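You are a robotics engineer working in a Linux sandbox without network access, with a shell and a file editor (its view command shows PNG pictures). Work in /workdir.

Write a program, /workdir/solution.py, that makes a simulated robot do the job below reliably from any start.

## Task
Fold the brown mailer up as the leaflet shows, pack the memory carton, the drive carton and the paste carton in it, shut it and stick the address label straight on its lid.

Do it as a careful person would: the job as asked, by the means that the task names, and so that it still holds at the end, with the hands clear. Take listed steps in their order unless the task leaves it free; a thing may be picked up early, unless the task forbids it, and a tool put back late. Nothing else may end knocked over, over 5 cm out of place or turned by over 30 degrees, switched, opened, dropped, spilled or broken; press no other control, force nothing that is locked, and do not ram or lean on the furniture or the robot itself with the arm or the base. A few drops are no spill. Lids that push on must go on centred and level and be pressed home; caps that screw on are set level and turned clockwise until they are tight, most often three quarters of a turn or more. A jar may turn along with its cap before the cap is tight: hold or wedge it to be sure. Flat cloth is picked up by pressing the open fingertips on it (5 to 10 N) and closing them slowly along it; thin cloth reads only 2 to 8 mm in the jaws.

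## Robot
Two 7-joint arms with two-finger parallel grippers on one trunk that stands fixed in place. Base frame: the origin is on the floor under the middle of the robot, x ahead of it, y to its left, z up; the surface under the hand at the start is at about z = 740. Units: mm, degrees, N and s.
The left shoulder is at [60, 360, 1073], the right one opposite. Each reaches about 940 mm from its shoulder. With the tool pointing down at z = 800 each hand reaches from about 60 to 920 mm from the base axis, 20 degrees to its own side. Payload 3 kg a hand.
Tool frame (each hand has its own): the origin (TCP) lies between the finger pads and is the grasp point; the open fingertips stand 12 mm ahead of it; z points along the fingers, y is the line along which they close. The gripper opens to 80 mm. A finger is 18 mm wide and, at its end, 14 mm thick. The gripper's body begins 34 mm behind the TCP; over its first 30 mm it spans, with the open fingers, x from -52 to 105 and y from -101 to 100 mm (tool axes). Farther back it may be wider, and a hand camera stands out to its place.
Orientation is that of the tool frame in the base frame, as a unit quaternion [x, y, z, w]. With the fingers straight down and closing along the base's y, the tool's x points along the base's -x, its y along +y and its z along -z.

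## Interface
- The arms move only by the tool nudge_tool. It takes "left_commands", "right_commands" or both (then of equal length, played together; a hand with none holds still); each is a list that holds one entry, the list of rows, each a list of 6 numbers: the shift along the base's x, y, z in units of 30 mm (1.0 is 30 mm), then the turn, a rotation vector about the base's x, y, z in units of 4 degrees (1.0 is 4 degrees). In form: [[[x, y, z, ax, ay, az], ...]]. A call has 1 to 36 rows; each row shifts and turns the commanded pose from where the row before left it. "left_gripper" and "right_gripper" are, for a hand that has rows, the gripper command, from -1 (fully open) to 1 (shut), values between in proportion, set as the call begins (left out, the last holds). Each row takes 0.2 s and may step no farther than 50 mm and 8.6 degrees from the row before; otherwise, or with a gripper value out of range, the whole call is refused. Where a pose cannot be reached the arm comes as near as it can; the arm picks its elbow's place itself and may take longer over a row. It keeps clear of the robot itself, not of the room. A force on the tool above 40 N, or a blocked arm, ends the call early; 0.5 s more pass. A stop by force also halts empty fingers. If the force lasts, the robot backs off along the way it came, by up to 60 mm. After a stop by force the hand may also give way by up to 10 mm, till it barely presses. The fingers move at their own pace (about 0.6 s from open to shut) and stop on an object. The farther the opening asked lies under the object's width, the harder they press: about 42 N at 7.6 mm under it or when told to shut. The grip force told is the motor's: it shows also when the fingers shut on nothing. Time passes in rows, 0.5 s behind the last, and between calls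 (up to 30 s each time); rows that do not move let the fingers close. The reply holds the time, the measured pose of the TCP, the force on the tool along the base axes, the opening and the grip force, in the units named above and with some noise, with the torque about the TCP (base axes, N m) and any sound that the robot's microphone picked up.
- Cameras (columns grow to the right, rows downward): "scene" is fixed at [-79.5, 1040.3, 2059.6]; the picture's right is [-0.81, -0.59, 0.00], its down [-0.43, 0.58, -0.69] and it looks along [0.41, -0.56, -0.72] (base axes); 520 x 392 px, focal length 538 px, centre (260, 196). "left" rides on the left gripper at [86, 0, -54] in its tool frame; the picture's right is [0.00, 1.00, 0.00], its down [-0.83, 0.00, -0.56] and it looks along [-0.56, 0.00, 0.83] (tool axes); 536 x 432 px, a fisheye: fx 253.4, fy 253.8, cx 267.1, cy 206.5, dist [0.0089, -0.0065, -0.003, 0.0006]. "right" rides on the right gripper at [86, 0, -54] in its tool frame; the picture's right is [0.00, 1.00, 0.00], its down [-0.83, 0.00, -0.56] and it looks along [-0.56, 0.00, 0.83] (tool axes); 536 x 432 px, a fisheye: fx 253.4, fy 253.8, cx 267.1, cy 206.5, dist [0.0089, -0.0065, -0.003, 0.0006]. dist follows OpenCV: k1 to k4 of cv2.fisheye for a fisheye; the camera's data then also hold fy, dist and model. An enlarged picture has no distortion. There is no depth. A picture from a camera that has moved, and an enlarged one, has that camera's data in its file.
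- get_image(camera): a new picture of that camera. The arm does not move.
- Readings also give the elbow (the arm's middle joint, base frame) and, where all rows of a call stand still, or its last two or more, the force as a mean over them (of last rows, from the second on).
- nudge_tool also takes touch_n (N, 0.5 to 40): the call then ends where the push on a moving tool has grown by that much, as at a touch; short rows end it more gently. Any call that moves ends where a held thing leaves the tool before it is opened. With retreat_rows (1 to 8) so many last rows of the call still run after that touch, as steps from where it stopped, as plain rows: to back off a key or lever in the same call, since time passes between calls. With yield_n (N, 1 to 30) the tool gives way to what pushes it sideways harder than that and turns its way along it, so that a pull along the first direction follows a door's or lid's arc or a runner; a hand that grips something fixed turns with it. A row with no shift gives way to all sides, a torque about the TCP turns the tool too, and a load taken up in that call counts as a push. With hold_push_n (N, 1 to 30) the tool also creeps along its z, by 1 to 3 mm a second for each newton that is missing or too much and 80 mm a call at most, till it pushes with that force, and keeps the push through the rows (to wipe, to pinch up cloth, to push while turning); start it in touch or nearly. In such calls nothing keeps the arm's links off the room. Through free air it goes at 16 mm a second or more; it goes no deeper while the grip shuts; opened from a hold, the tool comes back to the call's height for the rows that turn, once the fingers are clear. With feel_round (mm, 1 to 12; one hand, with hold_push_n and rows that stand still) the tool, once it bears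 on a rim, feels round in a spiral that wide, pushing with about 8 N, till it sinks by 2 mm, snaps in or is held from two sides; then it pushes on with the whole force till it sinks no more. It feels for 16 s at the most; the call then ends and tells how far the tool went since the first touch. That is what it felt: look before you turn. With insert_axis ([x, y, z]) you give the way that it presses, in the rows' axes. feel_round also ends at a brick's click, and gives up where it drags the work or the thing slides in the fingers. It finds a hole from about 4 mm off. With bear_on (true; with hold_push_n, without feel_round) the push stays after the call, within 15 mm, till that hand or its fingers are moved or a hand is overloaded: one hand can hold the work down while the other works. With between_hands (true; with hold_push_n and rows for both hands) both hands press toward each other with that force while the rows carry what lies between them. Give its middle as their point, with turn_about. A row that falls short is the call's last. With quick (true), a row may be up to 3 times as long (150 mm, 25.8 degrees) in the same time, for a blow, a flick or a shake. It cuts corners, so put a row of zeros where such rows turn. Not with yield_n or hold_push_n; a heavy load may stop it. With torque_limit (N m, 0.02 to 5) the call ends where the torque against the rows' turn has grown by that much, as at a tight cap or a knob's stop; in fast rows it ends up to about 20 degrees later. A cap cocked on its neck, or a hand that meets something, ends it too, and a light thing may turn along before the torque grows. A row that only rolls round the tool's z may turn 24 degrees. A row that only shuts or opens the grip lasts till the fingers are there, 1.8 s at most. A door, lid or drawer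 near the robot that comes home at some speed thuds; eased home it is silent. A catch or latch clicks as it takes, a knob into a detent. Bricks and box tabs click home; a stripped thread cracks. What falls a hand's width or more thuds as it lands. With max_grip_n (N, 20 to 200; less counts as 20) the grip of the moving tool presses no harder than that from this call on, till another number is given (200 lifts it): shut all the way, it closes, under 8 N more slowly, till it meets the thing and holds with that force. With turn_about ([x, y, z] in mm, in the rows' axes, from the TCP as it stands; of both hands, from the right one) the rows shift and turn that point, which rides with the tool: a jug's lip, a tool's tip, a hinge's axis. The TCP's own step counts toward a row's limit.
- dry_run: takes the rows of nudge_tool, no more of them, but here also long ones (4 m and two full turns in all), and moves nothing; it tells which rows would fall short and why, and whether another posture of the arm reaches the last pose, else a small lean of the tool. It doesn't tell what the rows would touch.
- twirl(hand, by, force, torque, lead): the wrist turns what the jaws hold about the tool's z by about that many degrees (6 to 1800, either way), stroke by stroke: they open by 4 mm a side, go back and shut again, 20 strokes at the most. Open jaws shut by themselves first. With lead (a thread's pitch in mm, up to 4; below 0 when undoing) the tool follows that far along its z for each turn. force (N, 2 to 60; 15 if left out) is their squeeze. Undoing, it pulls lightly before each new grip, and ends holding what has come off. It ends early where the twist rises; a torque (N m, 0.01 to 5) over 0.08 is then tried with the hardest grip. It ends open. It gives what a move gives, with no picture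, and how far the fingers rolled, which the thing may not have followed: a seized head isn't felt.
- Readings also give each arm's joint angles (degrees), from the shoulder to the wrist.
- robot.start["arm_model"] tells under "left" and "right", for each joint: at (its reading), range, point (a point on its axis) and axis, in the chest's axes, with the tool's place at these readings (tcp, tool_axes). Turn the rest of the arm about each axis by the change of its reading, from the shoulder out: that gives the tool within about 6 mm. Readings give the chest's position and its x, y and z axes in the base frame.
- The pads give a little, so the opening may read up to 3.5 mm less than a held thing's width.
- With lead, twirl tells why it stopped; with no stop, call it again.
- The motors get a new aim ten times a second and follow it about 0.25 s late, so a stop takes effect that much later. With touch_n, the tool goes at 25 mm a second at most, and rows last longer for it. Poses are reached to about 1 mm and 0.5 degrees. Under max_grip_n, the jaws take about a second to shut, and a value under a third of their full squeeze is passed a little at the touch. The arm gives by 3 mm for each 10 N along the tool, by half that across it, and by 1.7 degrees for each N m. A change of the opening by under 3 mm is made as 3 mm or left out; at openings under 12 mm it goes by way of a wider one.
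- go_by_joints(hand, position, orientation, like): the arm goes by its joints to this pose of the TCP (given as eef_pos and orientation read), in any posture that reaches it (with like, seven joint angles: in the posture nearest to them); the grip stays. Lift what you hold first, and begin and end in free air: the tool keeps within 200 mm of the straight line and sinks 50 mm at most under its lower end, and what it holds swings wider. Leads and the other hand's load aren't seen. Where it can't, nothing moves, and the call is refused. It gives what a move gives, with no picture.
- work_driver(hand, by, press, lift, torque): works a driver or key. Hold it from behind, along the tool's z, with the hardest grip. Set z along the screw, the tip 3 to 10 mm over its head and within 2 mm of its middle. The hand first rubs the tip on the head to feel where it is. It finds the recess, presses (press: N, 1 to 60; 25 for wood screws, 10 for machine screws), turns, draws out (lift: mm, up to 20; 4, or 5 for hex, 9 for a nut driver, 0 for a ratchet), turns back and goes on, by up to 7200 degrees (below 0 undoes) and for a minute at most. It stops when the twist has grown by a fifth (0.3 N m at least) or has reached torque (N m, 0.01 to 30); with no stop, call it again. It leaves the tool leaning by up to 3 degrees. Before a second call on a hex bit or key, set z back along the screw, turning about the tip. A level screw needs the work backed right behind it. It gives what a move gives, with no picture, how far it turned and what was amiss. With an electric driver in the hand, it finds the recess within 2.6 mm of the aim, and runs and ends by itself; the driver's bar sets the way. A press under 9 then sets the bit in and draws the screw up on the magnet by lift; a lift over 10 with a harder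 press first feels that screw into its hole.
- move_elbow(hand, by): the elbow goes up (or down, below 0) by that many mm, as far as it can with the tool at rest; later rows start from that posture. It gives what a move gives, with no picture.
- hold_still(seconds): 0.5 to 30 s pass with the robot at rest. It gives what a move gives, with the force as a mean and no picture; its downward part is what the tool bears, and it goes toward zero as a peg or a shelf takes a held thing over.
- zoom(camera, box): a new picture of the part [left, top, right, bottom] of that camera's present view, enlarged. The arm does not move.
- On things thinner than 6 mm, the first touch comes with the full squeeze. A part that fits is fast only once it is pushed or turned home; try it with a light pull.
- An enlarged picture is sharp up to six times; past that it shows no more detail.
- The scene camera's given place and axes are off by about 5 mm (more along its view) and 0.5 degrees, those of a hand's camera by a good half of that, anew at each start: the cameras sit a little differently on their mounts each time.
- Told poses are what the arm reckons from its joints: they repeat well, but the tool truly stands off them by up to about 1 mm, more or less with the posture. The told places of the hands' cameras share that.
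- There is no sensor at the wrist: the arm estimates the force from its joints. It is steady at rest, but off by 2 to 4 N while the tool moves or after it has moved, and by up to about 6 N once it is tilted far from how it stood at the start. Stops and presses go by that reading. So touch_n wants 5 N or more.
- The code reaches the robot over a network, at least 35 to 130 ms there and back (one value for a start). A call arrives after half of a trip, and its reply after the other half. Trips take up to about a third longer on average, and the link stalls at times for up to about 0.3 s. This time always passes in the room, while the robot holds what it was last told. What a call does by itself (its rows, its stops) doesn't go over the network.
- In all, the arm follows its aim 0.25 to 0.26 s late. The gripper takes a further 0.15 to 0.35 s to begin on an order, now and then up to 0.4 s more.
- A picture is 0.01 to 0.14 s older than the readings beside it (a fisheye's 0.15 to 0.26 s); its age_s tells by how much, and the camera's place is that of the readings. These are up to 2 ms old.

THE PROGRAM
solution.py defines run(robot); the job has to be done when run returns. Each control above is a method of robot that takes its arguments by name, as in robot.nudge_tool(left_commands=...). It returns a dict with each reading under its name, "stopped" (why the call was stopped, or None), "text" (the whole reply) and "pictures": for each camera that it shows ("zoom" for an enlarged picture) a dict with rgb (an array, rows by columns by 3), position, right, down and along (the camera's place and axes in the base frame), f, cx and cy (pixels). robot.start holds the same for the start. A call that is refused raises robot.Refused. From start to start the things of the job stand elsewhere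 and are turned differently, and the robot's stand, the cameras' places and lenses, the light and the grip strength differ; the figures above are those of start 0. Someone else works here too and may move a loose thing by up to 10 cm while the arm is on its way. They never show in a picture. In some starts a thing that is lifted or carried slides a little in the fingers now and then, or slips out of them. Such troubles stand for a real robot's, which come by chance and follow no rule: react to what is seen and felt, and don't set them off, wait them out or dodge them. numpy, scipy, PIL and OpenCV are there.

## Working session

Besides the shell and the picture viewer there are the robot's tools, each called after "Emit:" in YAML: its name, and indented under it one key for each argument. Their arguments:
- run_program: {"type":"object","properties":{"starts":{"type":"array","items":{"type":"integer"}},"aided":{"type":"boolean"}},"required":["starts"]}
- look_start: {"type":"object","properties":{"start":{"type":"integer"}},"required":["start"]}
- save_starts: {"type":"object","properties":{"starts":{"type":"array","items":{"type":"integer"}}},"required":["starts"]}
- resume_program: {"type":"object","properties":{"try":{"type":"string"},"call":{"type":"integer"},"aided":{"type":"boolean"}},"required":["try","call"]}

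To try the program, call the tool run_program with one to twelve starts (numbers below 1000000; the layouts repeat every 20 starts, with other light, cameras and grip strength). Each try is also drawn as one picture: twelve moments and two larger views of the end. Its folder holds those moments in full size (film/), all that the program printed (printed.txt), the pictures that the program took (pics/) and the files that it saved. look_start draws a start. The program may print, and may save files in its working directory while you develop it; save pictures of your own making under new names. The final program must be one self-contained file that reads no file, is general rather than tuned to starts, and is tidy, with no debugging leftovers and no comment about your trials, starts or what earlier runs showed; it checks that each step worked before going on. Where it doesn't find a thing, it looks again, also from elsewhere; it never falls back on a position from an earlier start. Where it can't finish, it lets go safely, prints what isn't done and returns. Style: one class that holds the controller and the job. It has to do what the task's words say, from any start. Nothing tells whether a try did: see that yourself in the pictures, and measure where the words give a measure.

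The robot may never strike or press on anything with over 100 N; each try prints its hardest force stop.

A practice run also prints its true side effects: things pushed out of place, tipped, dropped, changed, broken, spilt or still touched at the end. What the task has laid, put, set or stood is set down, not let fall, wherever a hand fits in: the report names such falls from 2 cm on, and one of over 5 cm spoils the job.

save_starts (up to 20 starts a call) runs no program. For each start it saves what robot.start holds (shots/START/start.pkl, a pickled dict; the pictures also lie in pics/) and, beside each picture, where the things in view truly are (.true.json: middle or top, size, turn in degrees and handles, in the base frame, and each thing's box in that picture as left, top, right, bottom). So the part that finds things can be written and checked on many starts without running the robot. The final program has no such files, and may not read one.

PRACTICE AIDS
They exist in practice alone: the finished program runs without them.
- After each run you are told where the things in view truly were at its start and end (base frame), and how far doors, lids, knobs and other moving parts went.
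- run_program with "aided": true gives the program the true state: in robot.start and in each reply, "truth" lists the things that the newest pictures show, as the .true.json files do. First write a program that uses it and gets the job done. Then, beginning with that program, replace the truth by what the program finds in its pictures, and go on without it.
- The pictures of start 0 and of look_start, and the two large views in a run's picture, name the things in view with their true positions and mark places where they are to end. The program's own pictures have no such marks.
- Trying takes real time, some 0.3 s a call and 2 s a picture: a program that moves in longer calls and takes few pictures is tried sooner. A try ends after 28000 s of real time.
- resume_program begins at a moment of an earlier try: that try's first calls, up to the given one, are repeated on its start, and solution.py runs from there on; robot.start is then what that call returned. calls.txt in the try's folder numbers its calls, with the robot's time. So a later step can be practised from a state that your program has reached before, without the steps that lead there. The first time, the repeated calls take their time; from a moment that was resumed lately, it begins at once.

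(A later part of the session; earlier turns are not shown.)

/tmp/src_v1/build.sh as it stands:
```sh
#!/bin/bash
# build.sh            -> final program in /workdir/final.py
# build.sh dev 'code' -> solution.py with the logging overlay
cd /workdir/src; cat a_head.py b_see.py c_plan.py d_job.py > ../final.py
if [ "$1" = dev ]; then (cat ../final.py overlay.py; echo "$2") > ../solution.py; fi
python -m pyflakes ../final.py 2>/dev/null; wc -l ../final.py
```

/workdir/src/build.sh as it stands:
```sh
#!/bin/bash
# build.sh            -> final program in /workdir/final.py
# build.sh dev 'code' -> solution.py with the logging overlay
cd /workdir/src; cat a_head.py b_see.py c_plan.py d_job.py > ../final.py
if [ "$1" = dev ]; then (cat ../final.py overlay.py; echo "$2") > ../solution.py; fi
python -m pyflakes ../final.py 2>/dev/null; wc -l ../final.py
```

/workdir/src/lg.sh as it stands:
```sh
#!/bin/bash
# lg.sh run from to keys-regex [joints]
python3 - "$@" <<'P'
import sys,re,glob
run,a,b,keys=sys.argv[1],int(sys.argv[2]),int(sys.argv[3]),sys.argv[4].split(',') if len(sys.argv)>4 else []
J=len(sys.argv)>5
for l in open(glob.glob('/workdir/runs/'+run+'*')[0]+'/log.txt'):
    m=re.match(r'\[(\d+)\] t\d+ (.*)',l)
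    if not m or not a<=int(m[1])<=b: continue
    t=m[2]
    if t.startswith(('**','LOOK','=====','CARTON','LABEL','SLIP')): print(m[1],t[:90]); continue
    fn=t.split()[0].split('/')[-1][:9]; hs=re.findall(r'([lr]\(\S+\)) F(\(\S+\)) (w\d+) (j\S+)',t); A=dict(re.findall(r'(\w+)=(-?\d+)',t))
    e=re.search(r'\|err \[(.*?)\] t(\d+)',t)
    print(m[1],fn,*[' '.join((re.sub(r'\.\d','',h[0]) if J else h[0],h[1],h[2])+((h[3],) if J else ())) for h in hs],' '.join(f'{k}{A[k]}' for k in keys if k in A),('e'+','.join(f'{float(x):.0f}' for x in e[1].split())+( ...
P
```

```bash
cd /workdir; grep -E "^\[(48[5-9]|49[0-9]|50[0-3])\]" runs/098_start227/log.txt | cut -c1-200; echo; src/lg.sh 098_start226 296 340 ROW,RWT,RIW,e | cut -c1-110; grep SEAT runs/098_start226/log.txt | cut -c1-100 | tail -32
```

```text
[485] t760 _run_code/recover/let_go r(-9.4,-56.0,191.4) F(-0,1,0) w26 j5,69,78,84,-73,80,87 e353,-253,1168 BW=90 FW=89 RFE=90 RIW=94 RLW=-6 ROW=90 RWT=85 |err [-0.6  2.9 -0.6] t0 
[486] t762 recover/let_go/rest l(37.1,167.2,302.0) F(-2,2,-2) w80 j-6,1,-18,124,42,79,-131 e143,394,1387 BW=90 FW=89 RFE=90 RIW=94 RLW=-6 ROW=90 RWT=85 |err [-0.6  2.9 -0.6] t0 
[487] t767 let_go/rest/swing l(37.6,94.5,309.9) F(-2,0,-1) w80 j-86,71,109,128,-63,93,-44 e159,643,1202 BW=90 FW=89 RFE=90 RIW=94 RLW=-6 ROW=90 RWT=85 |err [-0.6  2.9 -0.6] t0 
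[488] t770 recover/let_go/rest r(26.4,-434.9,300.7) F(-0,2,0) w26 j-64,68,107,128,-67,86,69 e256,-579,1215 BW=90 LBE=90 LFE=90 LIW=91 LOW=90 LWT=89 RLW=-6 |err [-0.6  2.9 -0.6] t0 
[489] t773 let_go/rest/swing r(44.9,-625.6,309.8) F(1,2,1) w26 j-85,73,110,127,-64,94,-44 e161,-646,1194 BW=90 LBE=90 LFE=90 LIW=91 LOW=90 LWT=89 RLW=-6 |err [-0.6  2.9 -0.6] t0 
[490] t774 recover/away/hop l(-25.0,255.2,229.7) F(-0,-0,1) w80 j-110,81,103,138,-74,92,-62 e27,678,1141 FW=89 LBE=90 LFE=90 LIW=91 LOW=90 LWT=89 |err [-0.6  2.9 -0.6] t0 
[491] t777 recover/away/hop r(-24.8,-254.5,229.4) F(-0,0,-1) w26 j-33,62,91,118,-65,79,-7 e339,-445,1220 LFE=90 LIW=91 LOW=90 LWT=89 RFE=90 RIW=94 RLW=-6 ROW=90 RWT=85 |err [-0.6  2.9 -0.6] t0 
[495] t779 LOOK ('left', 'right') [0.89, 0.89] moved 3.3 err [-0.5  0.1 -0.2]
[496] t781 logged/pack/rest l(17.8,150.7,300.3) F(-0,1,-1) w80 j-95,73,110,131,-64,93,-50 e113,659,1192 LOW=90 LWT=89 RFE=90 RIW=94 RLW=-6 ROW=90 RWT=85 |err [-0.5  0.1 -0.2] t0 
[497] t784 pack/rest/swing l(-3.2,13.9,261.7) F(1,1,-1) w80 j-79,55,89,122,-17,83,-49 e192,598,1253 BW=90 FW=89 LIW=91 LOW=90 LWT=89 L=-2 RLW=-6 RWT=85 TF=-2 |err [-0.5  7.1 -1.2] t0 
[497] t784 ** STOP swing ft hand): the force on the tool passed its limit at 40 N (the re
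[497] t784 ** FAIL pack the paste carton stopped (left hand): the force on the tool passed its limit at 40 N (the readings are from after the stop); the commanded pose is now the measured one
[498] t785 _run_code/recover/let_go l(-3.2,14.0,261.8) F(1,0,-0) w80 j-78,55,89,122,-17,83,-49 e193,599,1252 BW=90 FW=89 LIW=91 LOW=90 LWT=89 L=-2 RLW=-6 RWT=85 TF=-2 |err [-0.5  7.1 -1.2] t0 
[499] t786 _run_code/recover/let_go l(37.9,50.9,320.0) F(-1,0,0) w80 j-75,54,90,108,-14,94,-51 e204,586,1259 LIW=91 LWT=89 RFE=90 RIW=94 RLW=-6 ROW=90 RWT=85 |err [-0.5  7.1 -1.2] t0 
[500] t788 _run_code/recover/let_go r(-26.4,-251.3,229.7) F(-2,1,0) w52 j-34,63,91,118,-65,78,-7 e339,-446,1220 LIW=91 LWT=89 RFE=90 RIW=94 RLW=-6 ROW=90 RWT=85 |err [-0.5  7.1 -1.2] t0 
[501] t790 _run_code/recover/let_go r(-26.9,-251.6,309.8) F(2,1,-1) w52 j-35,60,99,114,-59,85,-9 e325,-444,1245 BW=90 LBE=90 LIW=91 LOW=90 LWT=89 RLW=-6 RWT=85 |err [-0.5  7.1 -1.2] t0 
[502] t790 recover/let_go/rest l(37.3,81.4,312.3) F(-0,-0,-0) w80 j-78,54,89,108,-15,96,-53 e197,593,1256 LBE=90 LFE=90 LIW=91 LOW=90 LWT=89 RLW=-6 RWT=85 |err [-0.5  7.1 -1.2] t0 
[503] t792 let_go/rest/swing l(38.5,96.9,310.3) F(-0,0,-0) w80 j-86,71,109,128,-64,93,-44 e159,644,1201 LBE=90 LFE=90 LIW=91 LOW=90 LWT=89 RLW=-6 RWT=85 |err [-0.5  7.1 -1.2] t0 

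296 crease_wa r(-6.2,-140.5,111.5) (-1,2,-2) w3 ROW50 RWT35 RIW9 e2,2,0 
297 grip r(-6.4,-140.9,111.5) (-1,-0,-0) w58 ROW48 RWT36 RIW10 e2,2,0 
298 crease_wa r(-5.8,-137.3,159.0) (-0,-0,-1) w58 ROW48 RWT36 RIW10 e2,2,0 
299 fold_wall r(-6.1,-203.5,79.5) (-2,1,1) w58 ROW48 RWT36 RIW10 e2,2,0 
300 fold_wall r(-5.3,-139.1,67.2) (-2,0,1) w58 ROW62 RWT72 RIW16 e2,2,0 
301 fold_wall r(-5.7,-93.2,76.8) (-3,0,1) w58 ROW90 RWT63 RIW15 e2,2,0 
302 fold_wall r(-6.3,-74.5,71.2) (-2,-5,3) w59 ROW90 RWT79 RIW20 e2,2,0 
303 fold_wall r(-5.8,-79.1,50.1) (-1,1,3) w40 ROW90 RWT100 RIW36 e0,0,0 
304 fold_wall r(-5.5,-88.5,47.1) (-0,-0,-1) w25 ROW89 RWT98 RIW58 e0,1,0 
304 HELD   
305 fold_wall r(-6.9,-87.0,45.6) (-2,-1,-0) w24 ROW90 RWT99 RIW59 e0,-1,0 
306 seat_wall r(-6.2,-93.3,48.6) (0,3,1) w19 ROW89 RWT90 RIW74 e0,3,0 t1 
306 SEAT   
307 seat_wall r(-6.7,-92.8,50.2) (-1,1,-1) w30 ROW89 RWT89 RIW67 e0,2,0 t1 
307 SEAT   
308 push r(-6.3,-92.5,38.0) (0,-3,24) w30 ROW89 RWT98 RIW63 e0,1,-1 
308 SEAT   
309 seat_wall r(-6.6,-92.6,42.6) (-1,1,-1) w26 ROW89 RWT97 RIW65 e-0,2,-1 
309 SEAT   
310 seat_wall r(-6.7,-93.7,47.5) (-1,-1,-0) w18 ROW89 RWT86 RIW80 e-0,4,0 t1 
310 SEAT   
311 seat_wall r(-6.5,-93.7,48.8) (-1,1,-0) w30 ROW88 RWT80 RIW77 e-0,3,0 t1 
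311 SEAT   
312 push r(-6.8,-92.5,38.2) (-2,-0,22) w30 ROW89 RWT98 RIW63 e-2,1,-1 
312 SEAT   
313 seat_wall r(-6.9,-94.2,41.9) (-1,1,-1) w27 ROW89 RWT95 RIW68 e-2,3,-1 t1 
313 SEAT   
314 seat_wall r(-6.9,-95.6,46.6) (-1,-1,-1) w14 ROW89 RWT74 RIW98 e-2,3,0 t1 
314 SEAT   
315 seat_wall r(-6.8,-95.6,47.4) (-1,0,-1) w30 ROW90 RWT72 RIW102 e-0,3,0 t1 
315 SEAT   
316 push r(-7.1,-93.8,40.1) (-2,-3,22) w30 ROW90 RWT72 RIW102 e-0,1,0 
316 SEAT   
317 seat_wall r(-6.6,-95.0,43.3) (-2,1,1) w26 ROW90 RWT72 RIW102 e-0,1,0 
317 SEAT   
318 seat_wall r(-6.6,-97.7,45.4) (-3,2,-3) w10 ROW90 RWT73 RIW107 e-0,3,0 t1 
318 SEAT   
319 seat_wall r(-6.2,-99.2,44.7) (-1,1,-1) w30 ROW89 RWT72 RIW95 e-2,3,0 t1 
319 SEAT   
320 push r(-6.5,-98.3,38.6) (-1,-1,23) w30 ROW89 RWT83 RIW85 e-2,2,-1 
320 SEAT   
321 seat_wall r(-6.3,-98.9,42.2) (-3,1,-1) w26 ROW89 RWT80 RIW89 e-2,3,-1 t1 
321 SEAT   
322 seat_wall r(-7.1,-97.8,45.8) (-1,4,1) w13 ROW90 RWT71 RIW104 e-0,5,-1 t1 
322 SEAT   
323 seat_wall r(-7.6,-98.3,46.7) (-1,0,-1) w30 ROW90 RWT70 RIW105 e-0,3,0 t1 
323 SEAT   
324 push r(-7.5,-97.0,40.4) (-2,-3,23) w30 ROW90 RWT71 RIW104 e-0,1,0 
324 SEAT   
325 seat_wall r(-7.6,-97.7,44.2) (-1,1,-0) w26 ROW90 RWT71 RIW104 e-0,1,0 
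325 SEAT   
326 seat_wall r(-7.2,-98.3,46.2) (-2,2,-2) w9 ROW90 RWT71 RIW109 e-0,4,-1 t1 
326 SEAT   
327 seat_wall r(-6.8,-99.6,46.9) (-2,2,-0) w30 ROW89 RWT70 RIW96 e0,4,-1 t1 
327 SEAT   
328 push r(-6.6,-98.7,39.2) (-0,-4,24) w30 ROW89 RWT81 RIW87 e0,2,-1 
328 SEAT   
329 seat_wall r(-7.6,-99.2,43.7) (-1,1,-1) w26 ROW89 RWT79 RIW90 e0,4,-1 t1 
329 SEAT   
330 seat_wall r(-7.5,-98.5,45.7) (-1,3,2) w13 ROW90 RWT72 RIW102 e0,6,-1 t1 
330 SEAT   
331 seat_wall r(-8.3,-99.2,46.8) (-1,-0,-0) w30 ROW90 RWT71 RIW103 e2,3,0 t1 
331 SEAT   
332 push r(-8.5,-97.7,39.9) (-4,-4,22) w30 ROW90 RWT71 RIW103 e0,1,0 
332 SEAT   
333 seat_wall r(-7.8,-98.8,43.7) (-2,0,0) w26 ROW89 RWT74 RIW95 e0,3,-1 t1 
333 SEAT   
334 fold_wall r(-7.7,-98.7,49.8) (-1,2,-0) w41 ROW88 RWT72 RIW84 e0,2,-1 
335 fold_wall r(-8.5,-99.5,120.1) (-1,0,-0) w40 ROW52 RWT55 RIW61 e0,3,0 t1 
336 fold_wall r(-10.6,-240.4,150.1) (-0,1,-0) w40 RWT54 RIW61 e0,3,0 t1 
336 ** FAIL fold the right wall the right wall has not latched
337 let_go r(-10.4,-240.2,150.0) (-0,1,-1) w66 RWT54 RIW61 e0,3,0 t1 
338 let_go r(-10.2,-240.7,230.1) (-1,0,-1) w66  e0,3,0 t1 
339 rest r(61.4,-356.2,300.1) (-1,2,-1) w66  e0,3,0 t1 
340 swing r(95.3,-412.9,310.1) (-2,0,0) w66  e0,3,0 t1 
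[306] t526 SEAT r w18.9 z48.6 F1 89.1/90.5/73.9 tip 73.1,5.1 BW88 
[307] t527 SEAT r w30.2 z50.2 F-1 88.8/88.8/67.4 tip 64.2,8.8 BW88 
[308] t529 SEAT r w30.1 z38.0 F24 89.2/98.1/63.3 tip 69.8,5.2 BW88 
[309] t530 SEAT r w26.5 z42.6 F-1 89.2/96.8/64.8 tip 70.0,5.3 BW88 
[310] t532 SEAT r w18.2 z47.5 F-0 89.1/85.9/80.4 tip 75.3,5.0 BW88 
[311] t534 SEAT r w30.4 z48.8 F-0 88.5/80.1/77.4 tip 65.7,9.4 BW88 
[312] t535 SEAT r w30.2 z38.2 F22 89.2/98.0/63.3 tip 69.7,5.3 BW88 
[313] t536 SEAT r w26.6 z41.9 F-1 89.2/95.0/67.5 tip 71.0,5.2 BW88 
[314] t538 SEAT r w14.2 z46.6 F-1 89.3/74.4/97.6 tip 82.1,4.9 BW88 
[315] t539 SEAT r w29.9 z47.4 F-1 89.5/71.6/102.5 tip 84.6,4.9 BW88 
[316] t541 SEAT r w29.9 z40.1 F22 90.1/71.6/102.5 tip 84.6,4.7 BW88 
[317] t542 SEAT r w25.9 z43.3 F1 89.5/71.9/102.0 tip 84.4,4.9 BW88 
[318] t544 SEAT r w9.5 z45.4 F-3 89.9/72.8/107.3 tip 91.6,4.3 BW88 
[319] t546 SEAT r w29.9 z44.7 F-1 89.0/71.7/94.8 tip 75.9,6.6 BW88 
[320] t547 SEAT r w29.5 z38.6 F23 89.1/82.9/85.0 tip 77.2,4.9 BW88 
[321] t549 SEAT r w25.7 z42.2 F-1 89.1/80.1/88.7 tip 78.3,5.0 BW88 
[322] t551 SEAT r w12.6 z45.8 F1 89.6/71.0/103.6 tip 85.3,4.9 BW88 
[323] t552 SEAT r w29.5 z46.7 F-1 89.6/70.5/104.6 tip 85.9,4.9 BW88 
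[324] t554 SEAT r w29.5 z40.4 F23 90.0/70.8/104.4 tip 85.9,4.7 BW88 
[325] t555 SEAT r w25.6 z44.2 F-0 89.6/70.7/104.3 tip 85.7,4.8 BW88 
[326] t557 SEAT r w9.2 z46.2 F-2 89.9/71.4/108.7 tip 91.7,4.4 BW88 
[327] t558 SEAT r w30.4 z46.9 F-0 89.0/70.4/95.7 tip 75.5,6.9 BW88 
[328] t560 SEAT r w30.2 z39.2 F24 89.1/81.4/87.2 tip 78.0,4.9 BW88 
[329] t561 SEAT r w26.5 z43.7 F-1 89.1/79.3/89.9 tip 78.7,5.0 BW88 
[330] t563 SEAT r w13.1 z45.7 F2 89.5/72.0/101.8 tip 84.3,4.9 BW88 
[331] t564 SEAT r w30.2 z46.8 F-0 89.5/71.3/103.1 tip 85.0,4.9 BW88 
[332] t566 SEAT r w30.2 z39.9 F22 90.3/70.9/103.4 tip 84.9,4.7 BW88 
[333] t568 SEAT r w26.5 z43.7 F0 89.1/74.2/94.6 tip 78.4,5.7 BW88 
[352] t601 SEAT r w9.4 z47.2 F-2 90.3/74.4/105.8 tip 91.7,4.0 BW88 
[353] t602 SEAT r w30.2 z48.7 F0 89.7/76.5/102.7 tip 90.5,3.9 BW88 
[354] t604 SEAT r w30.2 z38.0 F24 90.4/90.3/90.0 tip 91.5,2.2 BW88 !!
[355] t606 SEAT r w26.3 z42.6 F0 89.6/89.3/90.1 tip 90.5,2.4 BW88 
```

```bash
cd /workdir; src/build.sh; cp final.py solution.py; cp final.py v2_final.py; diff v1_final.py v2_final.py
```

```text
1665 ../final.py
1042,1044c1042,1044
<         self.hover(hand, lambda: self.ear_pose(side, -32, 100), 100, 50)
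<         self.move(hand, [self.ear_pose(side, -32)], 30)
<         self.move(hand, [self.ear_pose(side, angle) for angle in range(-10, 125, 12)], 20)
---
>         self.hover(hand, lambda: self.ear_pose(side, -45, 100), 100, 50)
>         self.move(hand, [self.ear_pose(side, -45)], 30)
>         self.move(hand, [self.ear_pose(side, angle) for angle in range(-22, 125, 12)], 20)
1236a1237,1256
>     def slide_box(self, goal):
>         """Slides the box by its right wall."""
>         self.hover(RIGHT, lambda: shifted(self.straddle_pose(-1, 36, 112.6, 110, 0), self.along(-20 * X)), 110, 36)
>         self.move(RIGHT, [self.straddle_pose(-1, 36, 112.6, z, 0) for z in (90, 50)], 20)
>         self.clamp(RIGHT, 'side wall', 14)
>         self.hold(RIGHT, 'wall')
>         self.slide(self.route(goal, (0, 0)))
>         self.release()
> 
>     def make_way(self, name):
>         """Slides the box to the left if it keeps the hand from a carton."""
>         goals = self.place + np.arange(0, 161, 10)[:, None] * self.along(Y)
>         gaps = self.gaps(self.zone(BESIDE_BOX), self.cartons[name][None], goals)[:, 0]
>         if self.folds['back'] > 25 and gaps[0] < min(-6, gaps.max() - 6):
>             goal, lane = goals[np.argmax(gaps >= min(8, gaps.max()))], self.lane(125, downward(180, 5))
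>             self.shift(LEFT, goal - self.place)
>             self.round_lid(lane[0], 113)
>             self.slide_box(goal)
>             self.move(RIGHT, self.lane(125, downward(180, 5))[::-1], 48)
> 
1246a1267
>             self.make_way(name)
1307c1328
<         self.move(RIGHT, [*self.lane(112, rotation), self.tcp((-25, v, 112), rotation)], 35)
---
>         self.move(RIGHT, self.lane(112, rotation) + [self.tcp((-4, across, 112), rotation) for across in (-110, v)], 35)
1318d1338
<         """Slides the packed box by its right wall."""
1321,1326c1341
<             self.hover(RIGHT, lambda: shifted(self.straddle_pose(-1, 36, 112.6, 110, 0), self.along(-20 * X)), 110, 36)
<             self.move(RIGHT, [self.straddle_pose(-1, 36, 112.6, z, 0) for z in (90, 50)], 20)
<             self.clamp(RIGHT, 'side wall', 14)
<             self.hold(RIGHT, 'wall')
<             self.slide(self.route(goal, (0, 0)))
<             self.release()
---
>             self.slide_box(goal)
1593c1608
<     def attempt(self, what, step, *arguments, folds=(), tries=3):
---
>     def attempt(self, what, step, *arguments, folds=(), tries=5):
```

Emit:
run_program:
  starts: [401,402,403,406,408,409,413,414,416,417,420,425]
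  aided: false

```text
start 401: the program ran to its end; ended at 895 s after 571 calls; force stops 0; side effects: none; picture: runs/099_start401/film.png
truly, at the start (base frame, mm): brown mailer middle [388.0, 141.0, 741.0], turned -93.0 degrees; memory carton middle [341.0, -175.0, 748.0], turned 82.0 degrees; brown mailer inside top [392.0, 141.0, 743.0], turned -93.0 degrees; drive carton middle [653.0, -170.0, 748.0], turned 151.0 degrees; paste carton middle [535.0, -92.0, 748.0], turned 71.0 degrees; address label middle [647.0, 339.0, 815.0], turned -105.0 degrees; label feeder middle [686.0, 328.0, 777.0], turned -105.0 degrees; brown mailer left lid wing middle [573.0, 243.0, 741.0], turned to 0.0 degrees (shut 90.0, open 0.0); brown mailer left back ear middle [483.0, 256.0, 741.0], turned to 0.0 degrees (shut 90.0, open 0.0); brown mailer lid middle [567.0, 131.0, 741.0], turned to -0.0 degrees (shut 90.0, open 0.0); brown mailer left wall top middle [397.0, 311.0, 741.0], turned to 0.0 degrees (shut 90.0, open 0.0); brown mailer left outer wall middle [395.0, 273.0, 741.0], turned to -0.0 degrees (shut 90.0, open 0.0); brown mailer left inner wall middle [399.0, 347.0, 741.0], turned to 0.0 degrees (shut 90.0, open 0.0); brown mailer back wall middle [478.0, 136.0, 741.0], turned to -0.0 degrees (shut 90.0, open 0.0); brown mailer right inner wall middle [376.0, -65.0, 741.0], turned to 0.0 degrees (shut 90.0, open 0.0); brown mailer tuck flap middle [652.0, 127.0, 741.0], turned to -0.0 degrees (shut 90.0, open 0.0)
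truly, at the end (base frame, mm): address label middle [490.0, -2.0, 809.0], turned -81.0 degrees; brown mailer left wall top middle [478.0, 111.0, 809.0], turned to 93.2 degrees (shut 90.0, open 0.0); brown mailer right wall top middle [504.0, -78.0, 810.0], turned to 85.3 degrees (shut 90.0, open 0.0); brown mailer left outer wall middle [478.0, 114.0, 776.0], turned to 89.6 degrees (shut 90.0, open 0.0); brown mailer right outer wall middle [504.0, -81.0, 776.0], turned to 89.6 degrees (shut 90.0, open 0.0); brown mailer left inner wall middle [479.0, 107.0, 776.0], turned to 86.2 degrees (shut 90.0, open 0.0); brown mailer right inner wall middle [503.0, -74.0, 777.0], turned to 94.1 degrees (shut 90.0, open 0.0); brown mailer lid middle [491.0, 16.0, 807.0], turned to 91.5 degrees (shut 90.0, open 0.0); brown mailer front wall middle [435.0, 9.0, 775.0], turned to 89.4 degrees (shut 90.0, open 0.0); label feeder middle [686.0, 328.0, 777.0], turned -105.0 degrees; blue memory module middle [572.0, 555.0, 753.0], turned -90.0 degrees; card rest middle [632.0, 602.0, 745.0], turned -90.0 degrees
truly, parts that move: brown mailer left lid wing turns from 90 (shut) to 0 (open) degrees: 0 at the start, -1 to 158.8 on the way, 89.1 at the end; brown mailer left back ear turns from 90 (shut) to 0 (open) degrees: 0 at the start, 0 to 149.4 on the way, 89.5 at the end; brown mailer lid turns from 90 (shut) to 0 (open) degrees: -0 at the start, -2 to 91.5 on the way, 91.5 at the end; brown mailer left wall top turns from 90 (shut) to 0 (open) degrees: 0 at the start, -0.5 to 94.8 on the way, 93.2 at the end; brown mailer left outer wall turns from 90 (shut) to 0 (open) degrees: -0 at the start, -1.9 to 90.5 on the way, 89.6 at the end; brown mailer left inner wall turns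 from 90 (shut) to 0 (open) degrees: 0 at the start, 0 to 134.8 on the way, 86.2 at the end; brown mailer back wall turns from 90 (shut) to 0 (open) degrees: -0 at the start, -0 to 91.1 on the way, 90.9 at the end; brown mailer right inner wall turns from 90 (shut) to 0 (open) degrees: 0 at the start, 0 to 137.2 on the way, 94.1 at the end
The mailer is folded, packed, shut and labelled.

start 402: the program ran to its end; ended at 919 s after 570 calls; force stops 0; side effects: none; picture: runs/099_start402/film.png
truly, at the start (base frame, mm): brown mailer middle [508.0, 29.0, 741.0], turned -102.0 degrees; memory carton middle [393.0, -290.0, 748.0], turned 100.0 degrees; brown mailer inside top [512.0, 28.0, 743.0], turned -102.0 degrees; drive carton middle [587.0, -253.0, 748.0], turned -115.0 degrees; paste carton middle [729.0, -265.0, 748.0], turned 0.0 degrees; address label middle [668.0, 284.0, 815.0], turned -120.0 degrees; label feeder middle [703.0, 263.0, 777.0], turned -120.0 degrees; brown mailer left back ear middle [620.0, 129.0, 741.0], turned to 0.0 degrees (shut 90.0, open 0.0); brown mailer left lid wing middle [707.0, 103.0, 741.0], turned to 0.0 degrees (shut 90.0, open 0.0); brown mailer left outer wall middle [535.0, 159.0, 741.0], turned to -0.0 degrees (shut 90.0, open 0.0); brown mailer left wall top middle [543.0, 196.0, 741.0], turned to 0.0 degrees (shut 90.0, open 0.0); brown mailer left inner wall middle [550.0, 232.0, 741.0], turned to 0.0 degrees (shut 90.0, open 0.0); brown mailer back wall middle [597.0, 11.0, 741.0], turned to -0.0 degrees (shut 90.0, open 0.0); brown mailer lid middle [684.0, -7.0, 741.0], turned to -0.0 degrees (shut 90.0, open 0.0); leaflet middle [921.0, 44.0, 873.0], turned -90.0 degrees;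 brown mailer tuck flap middle [768.0, -24.0, 741.0], turned to -0.0 degrees (shut 90.0, open 0.0)
truly, at the end (base frame, mm): address label middle [496.0, -7.0, 809.0], turned -85.0 degrees; brown mailer left wall top middle [485.0, 107.0, 810.0], turned to 87.4 degrees (shut 90.0, open 0.0); brown mailer right wall top middle [502.0, -82.0, 810.0], turned to 85.4 degrees (shut 90.0, open 0.0); brown mailer left outer wall middle [485.0, 111.0, 776.0], turned to 89.6 degrees (shut 90.0, open 0.0); brown mailer left inner wall middle [486.0, 104.0, 776.0], turned to 92.0 degrees (shut 90.0, open 0.0); brown mailer right outer wall middle [503.0, -86.0, 776.0], turned to 89.6 degrees (shut 90.0, open 0.0); brown mailer right inner wall middle [502.0, -79.0, 777.0], turned to 94.0 degrees (shut 90.0, open 0.0); brown mailer lid middle [494.0, 13.0, 807.0], turned to 91.5 degrees (shut 90.0, open 0.0); label feeder middle [703.0, 263.0, 777.0], turned -120.0 degrees; brown mailer front wall middle [437.0, 7.0, 775.0], turned to 89.4 degrees (shut 90.0, open 0.0); blue memory module middle [622.0, 455.0, 753.0], turned -90.0 degrees; blue memory module middle [622.0, 549.0, 753.0], turned -90.0 degrees; card rest middle [682.0, 502.0, 745.0], turned -90.0 degrees
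truly, parts that move: brown mailer left back ear turns from 90 (shut) to 0 (open) degrees: 0 at the start, 0 to 149.7 on the way, 89.5 at the end; brown mailer left lid wing turns from 90 (shut) to 0 (open) degrees: 0 at the start, -1.1 to 158.6 on the way, 89.1 at the end; brown mailer left outer wall turns from 90 (shut) to 0 (open) degrees: -0 at the start, -1.8 to 90.4 on the way, 89.6 at the end; brown mailer left wall top turns from 90 (shut) to 0 (open) degrees: 0 at the start, -0.5 to 89.4 on the way, 87.4 at the end; brown mailer left inner wall turns from 90 (shut) to 0 (open) degrees: 0 at the start, 0 to 135.5 on the way, 92 at the end; brown mailer back wall turns from 90 (shut) to 0 (open) degrees: -0 at the start, -0 to 91.1 on the way, 90.9 at the end; brown mailer lid turns from 90 (shut) to 0 (open) degrees: -0 at the start, -1.9 to 91.5 on the way, 91.5 at the end; brown mailer tuck flap turns from 90 (shut) to 0 (open) degrees: -0 at the start, -0 to 129.8 on the way, 88.1 at the end
Trying again to fold the right wall: the inner does not come up
The mailer is folded, packed, shut and labelled.

start 403: the program ran to its end; ended at 959 s after 611 calls; force stops 0; side effects: none; picture: runs/099_start403/film.png
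truly, at the start (base frame, mm): brown mailer middle [383.0, 79.0, 741.0], turned -120.0 degrees; memory carton middle [406.0, -164.0, 748.0], turned 23.0 degrees; brown mailer inside top [386.0, 77.0, 743.0], turned -120.0 degrees; drive carton middle [551.0, -176.0, 748.0], turned 10.0 degrees; paste carton middle [672.0, -208.0, 748.0], turned 113.0 degrees; address label middle [485.0, 377.0, 815.0], turned -118.0 degrees; brown mailer right lid wing middle [483.0, -107.0, 741.0], turned to 0.0 degrees (shut 90.0, open 0.0); brown mailer right back ear middle [401.0, -69.0, 741.0], turned to 0.0 degrees (shut 90.0, open 0.0); label feeder middle [521.0, 359.0, 777.0], turned -118.0 degrees; brown mailer tuck flap middle [613.0, -52.0, 741.0], turned to -0.0 degrees (shut 90.0, open 0.0); brown mailer lid middle [539.0, -10.0, 741.0], turned to -0.0 degrees (shut 90.0, open 0.0); brown mailer right inner wall middle [281.0, -100.0, 741.0], turned to 0.0 degrees (shut 90.0, open 0.0); brown mailer right wall top middle [299.0, -69.0, 741.0], turned to 0.0 degrees (shut 90.0, open 0.0); brown mailer left inner wall middle [485.0, 259.0, 741.0], turned to 0.0 degrees (shut 90.0, open 0.0); brown mailer left wall top middle [467.0, 227.0, 741.0], turned to 0.0 degrees (shut 90.0, open 0.0); brown mailer left back ear middle [520.0, 139.0, 741.0], turned to 0.0 degrees (shut 90.0, open 0.0)
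truly, at the end (base frame, mm): address label middle [487.0, -8.0, 809.0], turned -84.0 degrees; brown mailer right wall top middle [496.0, -83.0, 810.0], turned to 85.7 degrees (shut 90.0, open 0.0); brown mailer left wall top middle [472.0, 106.0, 809.0], turned to 92.8 degrees (shut 90.0, open 0.0); label feeder middle [521.0, 359.0, 777.0], turned -118.0 degrees; brown mailer right outer wall middle [496.0, -86.0, 776.0], turned to 89.6 degrees (shut 90.0, open 0.0); brown mailer left outer wall middle [472.0, 109.0, 776.0], turned to 89.6 degrees (shut 90.0, open 0.0); brown mailer left lid wing middle [475.0, 98.0, 782.0], turned to 89.1 degrees (shut 90.0, open 0.0); brown mailer right inner wall middle [495.0, -79.0, 777.0], turned to 93.6 degrees (shut 90.0, open 0.0); brown mailer left inner wall middle [473.0, 102.0, 776.0], turned to 86.6 degrees (shut 90.0, open 0.0); brown mailer lid middle [484.0, 11.0, 807.0], turned to 91.5 degrees (shut 90.0, open 0.0); brown mailer front wall middle [428.0, 4.0, 775.0], turned to 89.4 degrees (shut 90.0, open 0.0); red wireless card middle [629.0, 512.0, 753.0], turned -90.0 degrees; purple usb board middle [686.0, 494.0, 755.0], turned -90.0 degrees; card rest middle [632.0, 552.0, 745.0], turned -90.0 degrees; yellow clock cell middle [686.0, 552.0, 753.0], turned -90.0 degrees; black storage card middle [629.0, 602.0, 753.0], turned -90.0 degrees
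truly, parts that move: brown mailer right lid wing turns from 90 (shut) to 0 (open) degrees: 0 at the start, -28.6 to 159.3 on the way, 89.1 at the end; brown mailer right back ear turns from 90 (shut) to 0 (open) degrees: 0 at the start, -0.1 to 150.4 on the way, 89.5 at the end; brown mailer tuck flap turns from 90 (shut) to 0 (open) degrees: -0 at the start, -0 to 128 on the way, 88.1 at the end; brown mailer lid turns from 90 (shut) to 0 (open) degrees: -0 at the start, -1.9 to 91.5 on the way, 91.5 at the end; brown mailer right inner wall turns from 90 (shut) to 0 (open) degrees: 0 at the start, 0 to 134.6 on the way, 93.6 at the end; brown mailer right wall top turns from 90 (shut) to 0 (open) degrees: 0 at the start, 0 to 88.7 on the way, 85.7 at the end; brown mailer left inner wall turns from 90 (shut) to 0 (open) degrees: 0 at the start, -1.5 to 112.3 on the way, 86.6 at the end; brown mailer left wall top turns from 90 (shut) to 0 (open) degrees: 0 at the start, -0.5 to 95.9 on the way, 92.8 at the end
The mailer is folded, packed, shut and labelled.

start 406: the program ran to its end; ended at 898 s after 557 calls; force stops 0; side effects: none; picture: runs/099_start406/film.png
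truly, at the start (base frame, mm): brown mailer middle [476.0, -10.0, 741.0], turned -68.0 degrees; memory carton middle [768.0, -293.0, 748.0], turned 95.0 degrees; brown mailer inside top [480.0, -9.0, 743.0], turned -68.0 degrees; drive carton middle [445.0, -287.0, 748.0], turned 15.0 degrees; paste carton middle [672.0, -197.0, 748.0], turned 24.0 degrees; address label middle [718.0, 268.0, 815.0], turned -119.0 degrees; label feeder middle [754.0, 248.0, 777.0], turned -119.0 degrees; brown mailer left lid wing middle [601.0, 160.0, 741.0], turned to 0.0 degrees (shut 90.0, open 0.0); brown mailer left back ear middle [515.0, 134.0, 741.0], turned to 0.0 degrees (shut 90.0, open 0.0); brown mailer tuck flap middle [722.0, 88.0, 741.0], turned to -0.0 degrees (shut 90.0, open 0.0); brown mailer lid middle [643.0, 56.0, 741.0], turned to -0.0 degrees (shut 90.0, open 0.0); brown mailer back wall middle [561.0, 23.0, 741.0], turned to -0.0 degrees (shut 90.0, open 0.0); brown mailer left outer wall middle [427.0, 113.0, 741.0], turned to -0.0 degrees (shut 90.0, open 0.0); brown mailer left wall top middle [413.0, 148.0, 741.0], turned to 0.0 degrees (shut 90.0, open 0.0); brown mailer left inner wall middle [400.0, 182.0, 741.0], turned to 0.0 degrees (shut 90.0, open 0.0); blue memory module middle [672.0, 455.0, 753.0], turned -90.0 degrees
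truly, at the end (base frame, mm): address label middle [498.0, -10.0, 809.0], turned -84.0 degrees; brown mailer left wall top middle [487.0, 106.0, 810.0], turned to 87.7 degrees (shut 90.0, open 0.0); brown mailer right wall top middle [504.0, -84.0, 810.0], turned to 86.2 degrees (shut 90.0, open 0.0); brown mailer left outer wall middle [486.0, 109.0, 776.0], turned to 89.6 degrees (shut 90.0, open 0.0); brown mailer left lid wing middle [489.0, 98.0, 782.0], turned to 89.6 degrees (shut 90.0, open 0.0); brown mailer left inner wall middle [487.0, 102.0, 776.0], turned to 91.7 degrees (shut 90.0, open 0.0); brown mailer right outer wall middle [505.0, -87.0, 776.0], turned to 89.6 degrees (shut 90.0, open 0.0); brown mailer right inner wall middle [504.0, -80.0, 776.0], turned to 93.2 degrees (shut 90.0, open 0.0); brown mailer lid middle [496.0, 11.0, 807.0], turned to 91.5 degrees (shut 90.0, open 0.0); brown mailer front wall middle [439.0, 6.0, 775.0], turned to 89.3 degrees (shut 90.0, open 0.0); label feeder middle [754.0, 248.0, 777.0], turned -119.0 degrees; blue memory module middle [672.0, 455.0, 753.0], turned -90.0 degrees; blue memory module middle [672.0, 549.0, 753.0], turned -90.0 degrees; card rest middle [732.0, 502.0, 745.0], turned -90.0 degrees
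truly, parts that move: brown mailer left lid wing turns from 90 (shut) to 0 (open) degrees: 0 at the start, -1.2 to 160.2 on the way, 89.6 at the end; brown mailer left back ear turns from 90 (shut) to 0 (open) degrees: 0 at the start, 0 to 148.8 on the way, 89.5 at the end; brown mailer tuck flap turns from 90 (shut) to 0 (open) degrees: -0 at the start, -0 to 126.7 on the way, 88.1 at the end; brown mailer lid turns from 90 (shut) to 0 (open) degrees: -0 at the start, -2.6 to 91.5 on the way, 91.5 at the end; brown mailer back wall turns from 90 (shut) to 0 (open) degrees: -0 at the start, -0 to 91.1 on the way, 90.9 at the end; brown mailer left outer wall turns from 90 (shut) to 0 (open) degrees: -0 at the start, -1.6 to 90.5 on the way, 89.6 at the end; brown mailer left wall top turns from 90 (shut) to 0 (open) degrees: 0 at the start, -0.5 to 89.3 on the way, 87.7 at the end; brown mailer left inner wall turns from 90 (shut) to 0 (open) degrees: 0 at the start, 0 to 137.2 on the way, 91.7 at the end
The mailer is folded, packed, shut and labelled.

start 408: the program ran to its end; ended at 985 s after 605 calls; force stops 0; side effects: none; picture: runs/099_start408/film.png
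truly, at the start (base frame, mm): brown mailer middle [343.0, -110.0, 741.0], turned -91.0 degrees; memory carton middle [429.0, -339.0, 748.0], turned -124.0 degrees; brown mailer inside top [347.0, -110.0, 743.0], turned -91.0 degrees; drive carton middle [545.0, -325.0, 748.0], turned -30.0 degrees; paste carton middle [668.0, -336.0, 748.0], turned -167.0 degrees; address label middle [511.0, 262.0, 815.0], turned -87.0 degrees; brown mailer left lid wing middle [524.0, 0.0, 741.0], turned to 0.0 degrees (shut 90.0, open 0.0); brown mailer tuck flap middle [607.0, -113.0, 741.0], turned to -0.0 degrees (shut 90.0, open 0.0); brown mailer right lid wing middle [520.0, -224.0, 741.0], turned to 0.0 degrees (shut 90.0, open 0.0); brown mailer lid middle [522.0, -112.0, 741.0], turned to -0.0 degrees (shut 90.0, open 0.0); brown mailer left back ear middle [434.0, 9.0, 741.0], turned to 0.0 degrees (shut 90.0, open 0.0); brown mailer right back ear middle [430.0, -231.0, 741.0], turned to 0.0 degrees (shut 90.0, open 0.0); brown mailer right inner wall middle [340.0, -316.0, 741.0], turned to 0.0 degrees (shut 90.0, open 0.0); brown mailer back wall middle [433.0, -111.0, 741.0], turned to -0.0 degrees (shut 90.0, open 0.0); brown mailer right wall top middle [340.0, -279.0, 741.0], turned to 0.0 degrees (shut 90.0, open 0.0); leaflet middle [872.0, -58.0, 873.0], turned -88.0 degrees
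truly, at the end (base frame, mm): address label middle [475.0, -80.0, 809.0], turned -87.0 degrees; brown mailer left wall top middle [472.0, 35.0, 809.0], turned to 93.0 degrees (shut 90.0, open 0.0); brown mailer right wall top middle [481.0, -155.0, 810.0], turned to 87.0 degrees (shut 90.0, open 0.0); label feeder middle [552.0, 264.0, 777.0], turned -87.0 degrees; brown mailer left outer wall middle [472.0, 38.0, 776.0], turned to 89.6 degrees (shut 90.0, open 0.0); brown mailer right outer wall middle [481.0, -158.0, 776.0], turned to 89.6 degrees (shut 90.0, open 0.0); brown mailer left inner wall middle [472.0, 31.0, 776.0], turned to 86.4 degrees (shut 90.0, open 0.0); brown mailer right inner wall middle [480.0, -151.0, 776.0], turned to 92.4 degrees (shut 90.0, open 0.0); brown mailer lid middle [477.0, -60.0, 807.0], turned to 91.5 degrees (shut 90.0, open 0.0); brown mailer front wall middle [420.0, -62.0, 775.0], turned to 89.4 degrees (shut 90.0, open 0.0); blue memory module middle [572.0, 405.0, 753.0], turned -90.0 degrees; red wireless card middle [629.0, 412.0, 753.0], turned -90.0 degrees; purple usb board middle [686.0, 394.0, 755.0], turned -90.0 degrees; card rest middle [632.0, 452.0, 745.0], turned -90.0 degrees
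truly, parts that move: brown mailer left lid wing turns from 90 (shut) to 0 (open) degrees: 0 at the start, -0.8 to 160.3 on the way, 89.8 at the end; brown mailer tuck flap turns from 90 (shut) to 0 (open) degrees: -0 at the start, -1 to 127.1 on the way, 88.1 at the end; brown mailer right lid wing turns from 90 (shut) to 0 (open) degrees: 0 at the start, -28.3 to 159.4 on the way, 89.2 at the end; brown mailer lid turns from 90 (shut) to 0 (open) degrees: -0 at the start, -3.1 to 91.5 on the way, 91.5 at the end; brown mailer left back ear turns from 90 (shut) to 0 (open) degrees: 0 at the start, -0.1 to 150.1 on the way, 89.5 at the end; brown mailer right back ear turns from 90 (shut) to 0 (open) degrees: 0 at the start, -0.1 to 148.9 on the way, 89.5 at the end; brown mailer right inner wall turns from 90 (shut) to 0 (open) degrees: 0 at the start, 0 to 138.2 on the way, 92.4 at the end; brown mailer back wall turns from 90 (shut) to 0 (open) degrees: -0 at the start, -0 to 91.1 on the way, 90.9 at the end
The mailer is folded, packed, shut and labelled.

start 409: the program ran to its end; ended at 1185 s after 721 calls; force stops 5, the hardest at 46 N; side effects: none; picture: runs/099_start409/film.png
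truly, at the start (base frame, mm): brown mailer middle [430.0, 127.0, 741.0], turned -62.0 degrees; memory carton middle [373.0, -178.0, 748.0], turned -18.0 degrees; brown mailer inside top [434.0, 129.0, 743.0], turned -62.0 degrees; drive carton middle [498.0, -169.0, 748.0], turned 161.0 degrees; paste carton middle [661.0, -82.0, 748.0], turned -126.0 degrees; address label middle [578.0, 374.0, 815.0], turned -55.0 degrees; label feeder middle [612.0, 397.0, 777.0], turned -55.0 degrees; brown mailer left lid wing middle [535.0, 311.0, 741.0], turned to 0.0 degrees (shut 90.0, open 0.0); brown mailer tuck flap middle [663.0, 253.0, 741.0], turned to -0.0 degrees (shut 90.0, open 0.0); brown mailer lid middle [588.0, 212.0, 741.0], turned to -0.0 degrees (shut 90.0, open 0.0); brown mailer left back ear middle [452.0, 275.0, 741.0], turned to 0.0 degrees (shut 90.0, open 0.0); brown mailer back wall middle [510.0, 170.0, 741.0], turned to -0.0 degrees (shut 90.0, open 0.0); brown mailer right lid wing middle [641.0, 113.0, 741.0], turned to 0.0 degrees (shut 90.0, open 0.0); blue memory module middle [572.0, 555.0, 753.0], turned -90.0 degrees; purple usb board middle [686.0, 544.0, 755.0], turned -90.0 degrees; red wireless card middle [629.0, 562.0, 753.0], turned -90.0 degrees
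truly, at the end (base frame, mm): brown mailer middle [426.0, 35.0, 741.0], turned -94.0 degrees; memory carton middle [437.0, 81.0, 751.0], turned -3.0 degrees; brown mailer inside top [430.0, 35.0, 743.0], turned -94.0 degrees; drive carton middle [427.0, -18.0, 751.0], turned 176.0 degrees; paste carton middle [434.0, 27.0, 751.0], turned 177.0 degrees; address label middle [578.0, 374.0, 815.0], turned -55.0 degrees; label feeder middle [612.0, 397.0, 777.0], turned -55.0 degrees; brown mailer left lid wing middle [459.0, 128.0, 861.0], turned to 70.7 degrees (shut 90.0, open 0.0); brown mailer left wall top middle [433.0, 130.0, 809.0], turned to 94.8 degrees (shut 90.0, open 0.0); blue memory module middle [572.0, 555.0, 753.0], turned -90.0 degrees; brown mailer tuck flap middle [438.0, 34.0, 924.0], turned to 72.2 degrees (shut 90.0, open 0.0); brown mailer left outer wall middle [434.0, 133.0, 776.0], turned to 89.6 degrees (shut 90.0, open 0.0); brown mailer right lid wing middle [443.0, -55.0, 861.0], turned to 87.8 degrees (shut 90.0, open 0.0); brown mailer left inner wall middle [433.0, 126.0, 775.0], turned to 84.7 degrees (shut 90.0, open 0.0); brown mailer lid middle [475.0, 31.0, 864.0], turned to 6.6 degrees (shut 90.0, open 0.0); card rest middle [632.0, 602.0, 745.0], turned -90.0 degrees
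truly, parts that move: brown mailer left lid wing turns from 90 (shut) to 0 (open) degrees: 0 at the start, -1 to 158.7 on the way, 70.7 at the end; brown mailer tuck flap turns from 90 (shut) to 0 (open) degrees: -0 at the start, -0.4 to 134.2 on the way, 72.2 at the end; brown mailer lid turns from 90 (shut) to 0 (open) degrees: -0 at the start, -2.1 to 20.7 on the way, 6.6 at the end; brown mailer left back ear turns from 90 (shut) to 0 (open) degrees: 0 at the start, 0 to 148.7 on the way, 89.5 at the end; brown mailer back wall turns from 90 (shut) to 0 (open) degrees: -0 at the start, -0 to 91.2 on the way, 90.4 at the end; brown mailer right lid wing turns from 90 (shut) to 0 (open) degrees: 0 at the start, -27.1 to 157.5 on the way, 87.8 at the end; brown mailer left outer wall turns from 90 (shut) to 0 (open) degrees: -0 at the start, -1.7 to 90.6 on the way, 89.6 at the end; brown mailer left wall top turns from 90 (shut) to 0 (open) degrees: 0 at the start, -0.5 to 95.9 on the way, 94.8 at the end
Trying again to shut the lid: stopped in row 11 (right hand): the force on the tool passed its limit at 40 N (the readings are from after the stop); the commanded pose is now the measured one
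Trying again to shut the lid: stopped in row 2 (right hand): the force on the tool passed its limit at 40 N (the readings are from after the stop); the commanded pose is now the measured one
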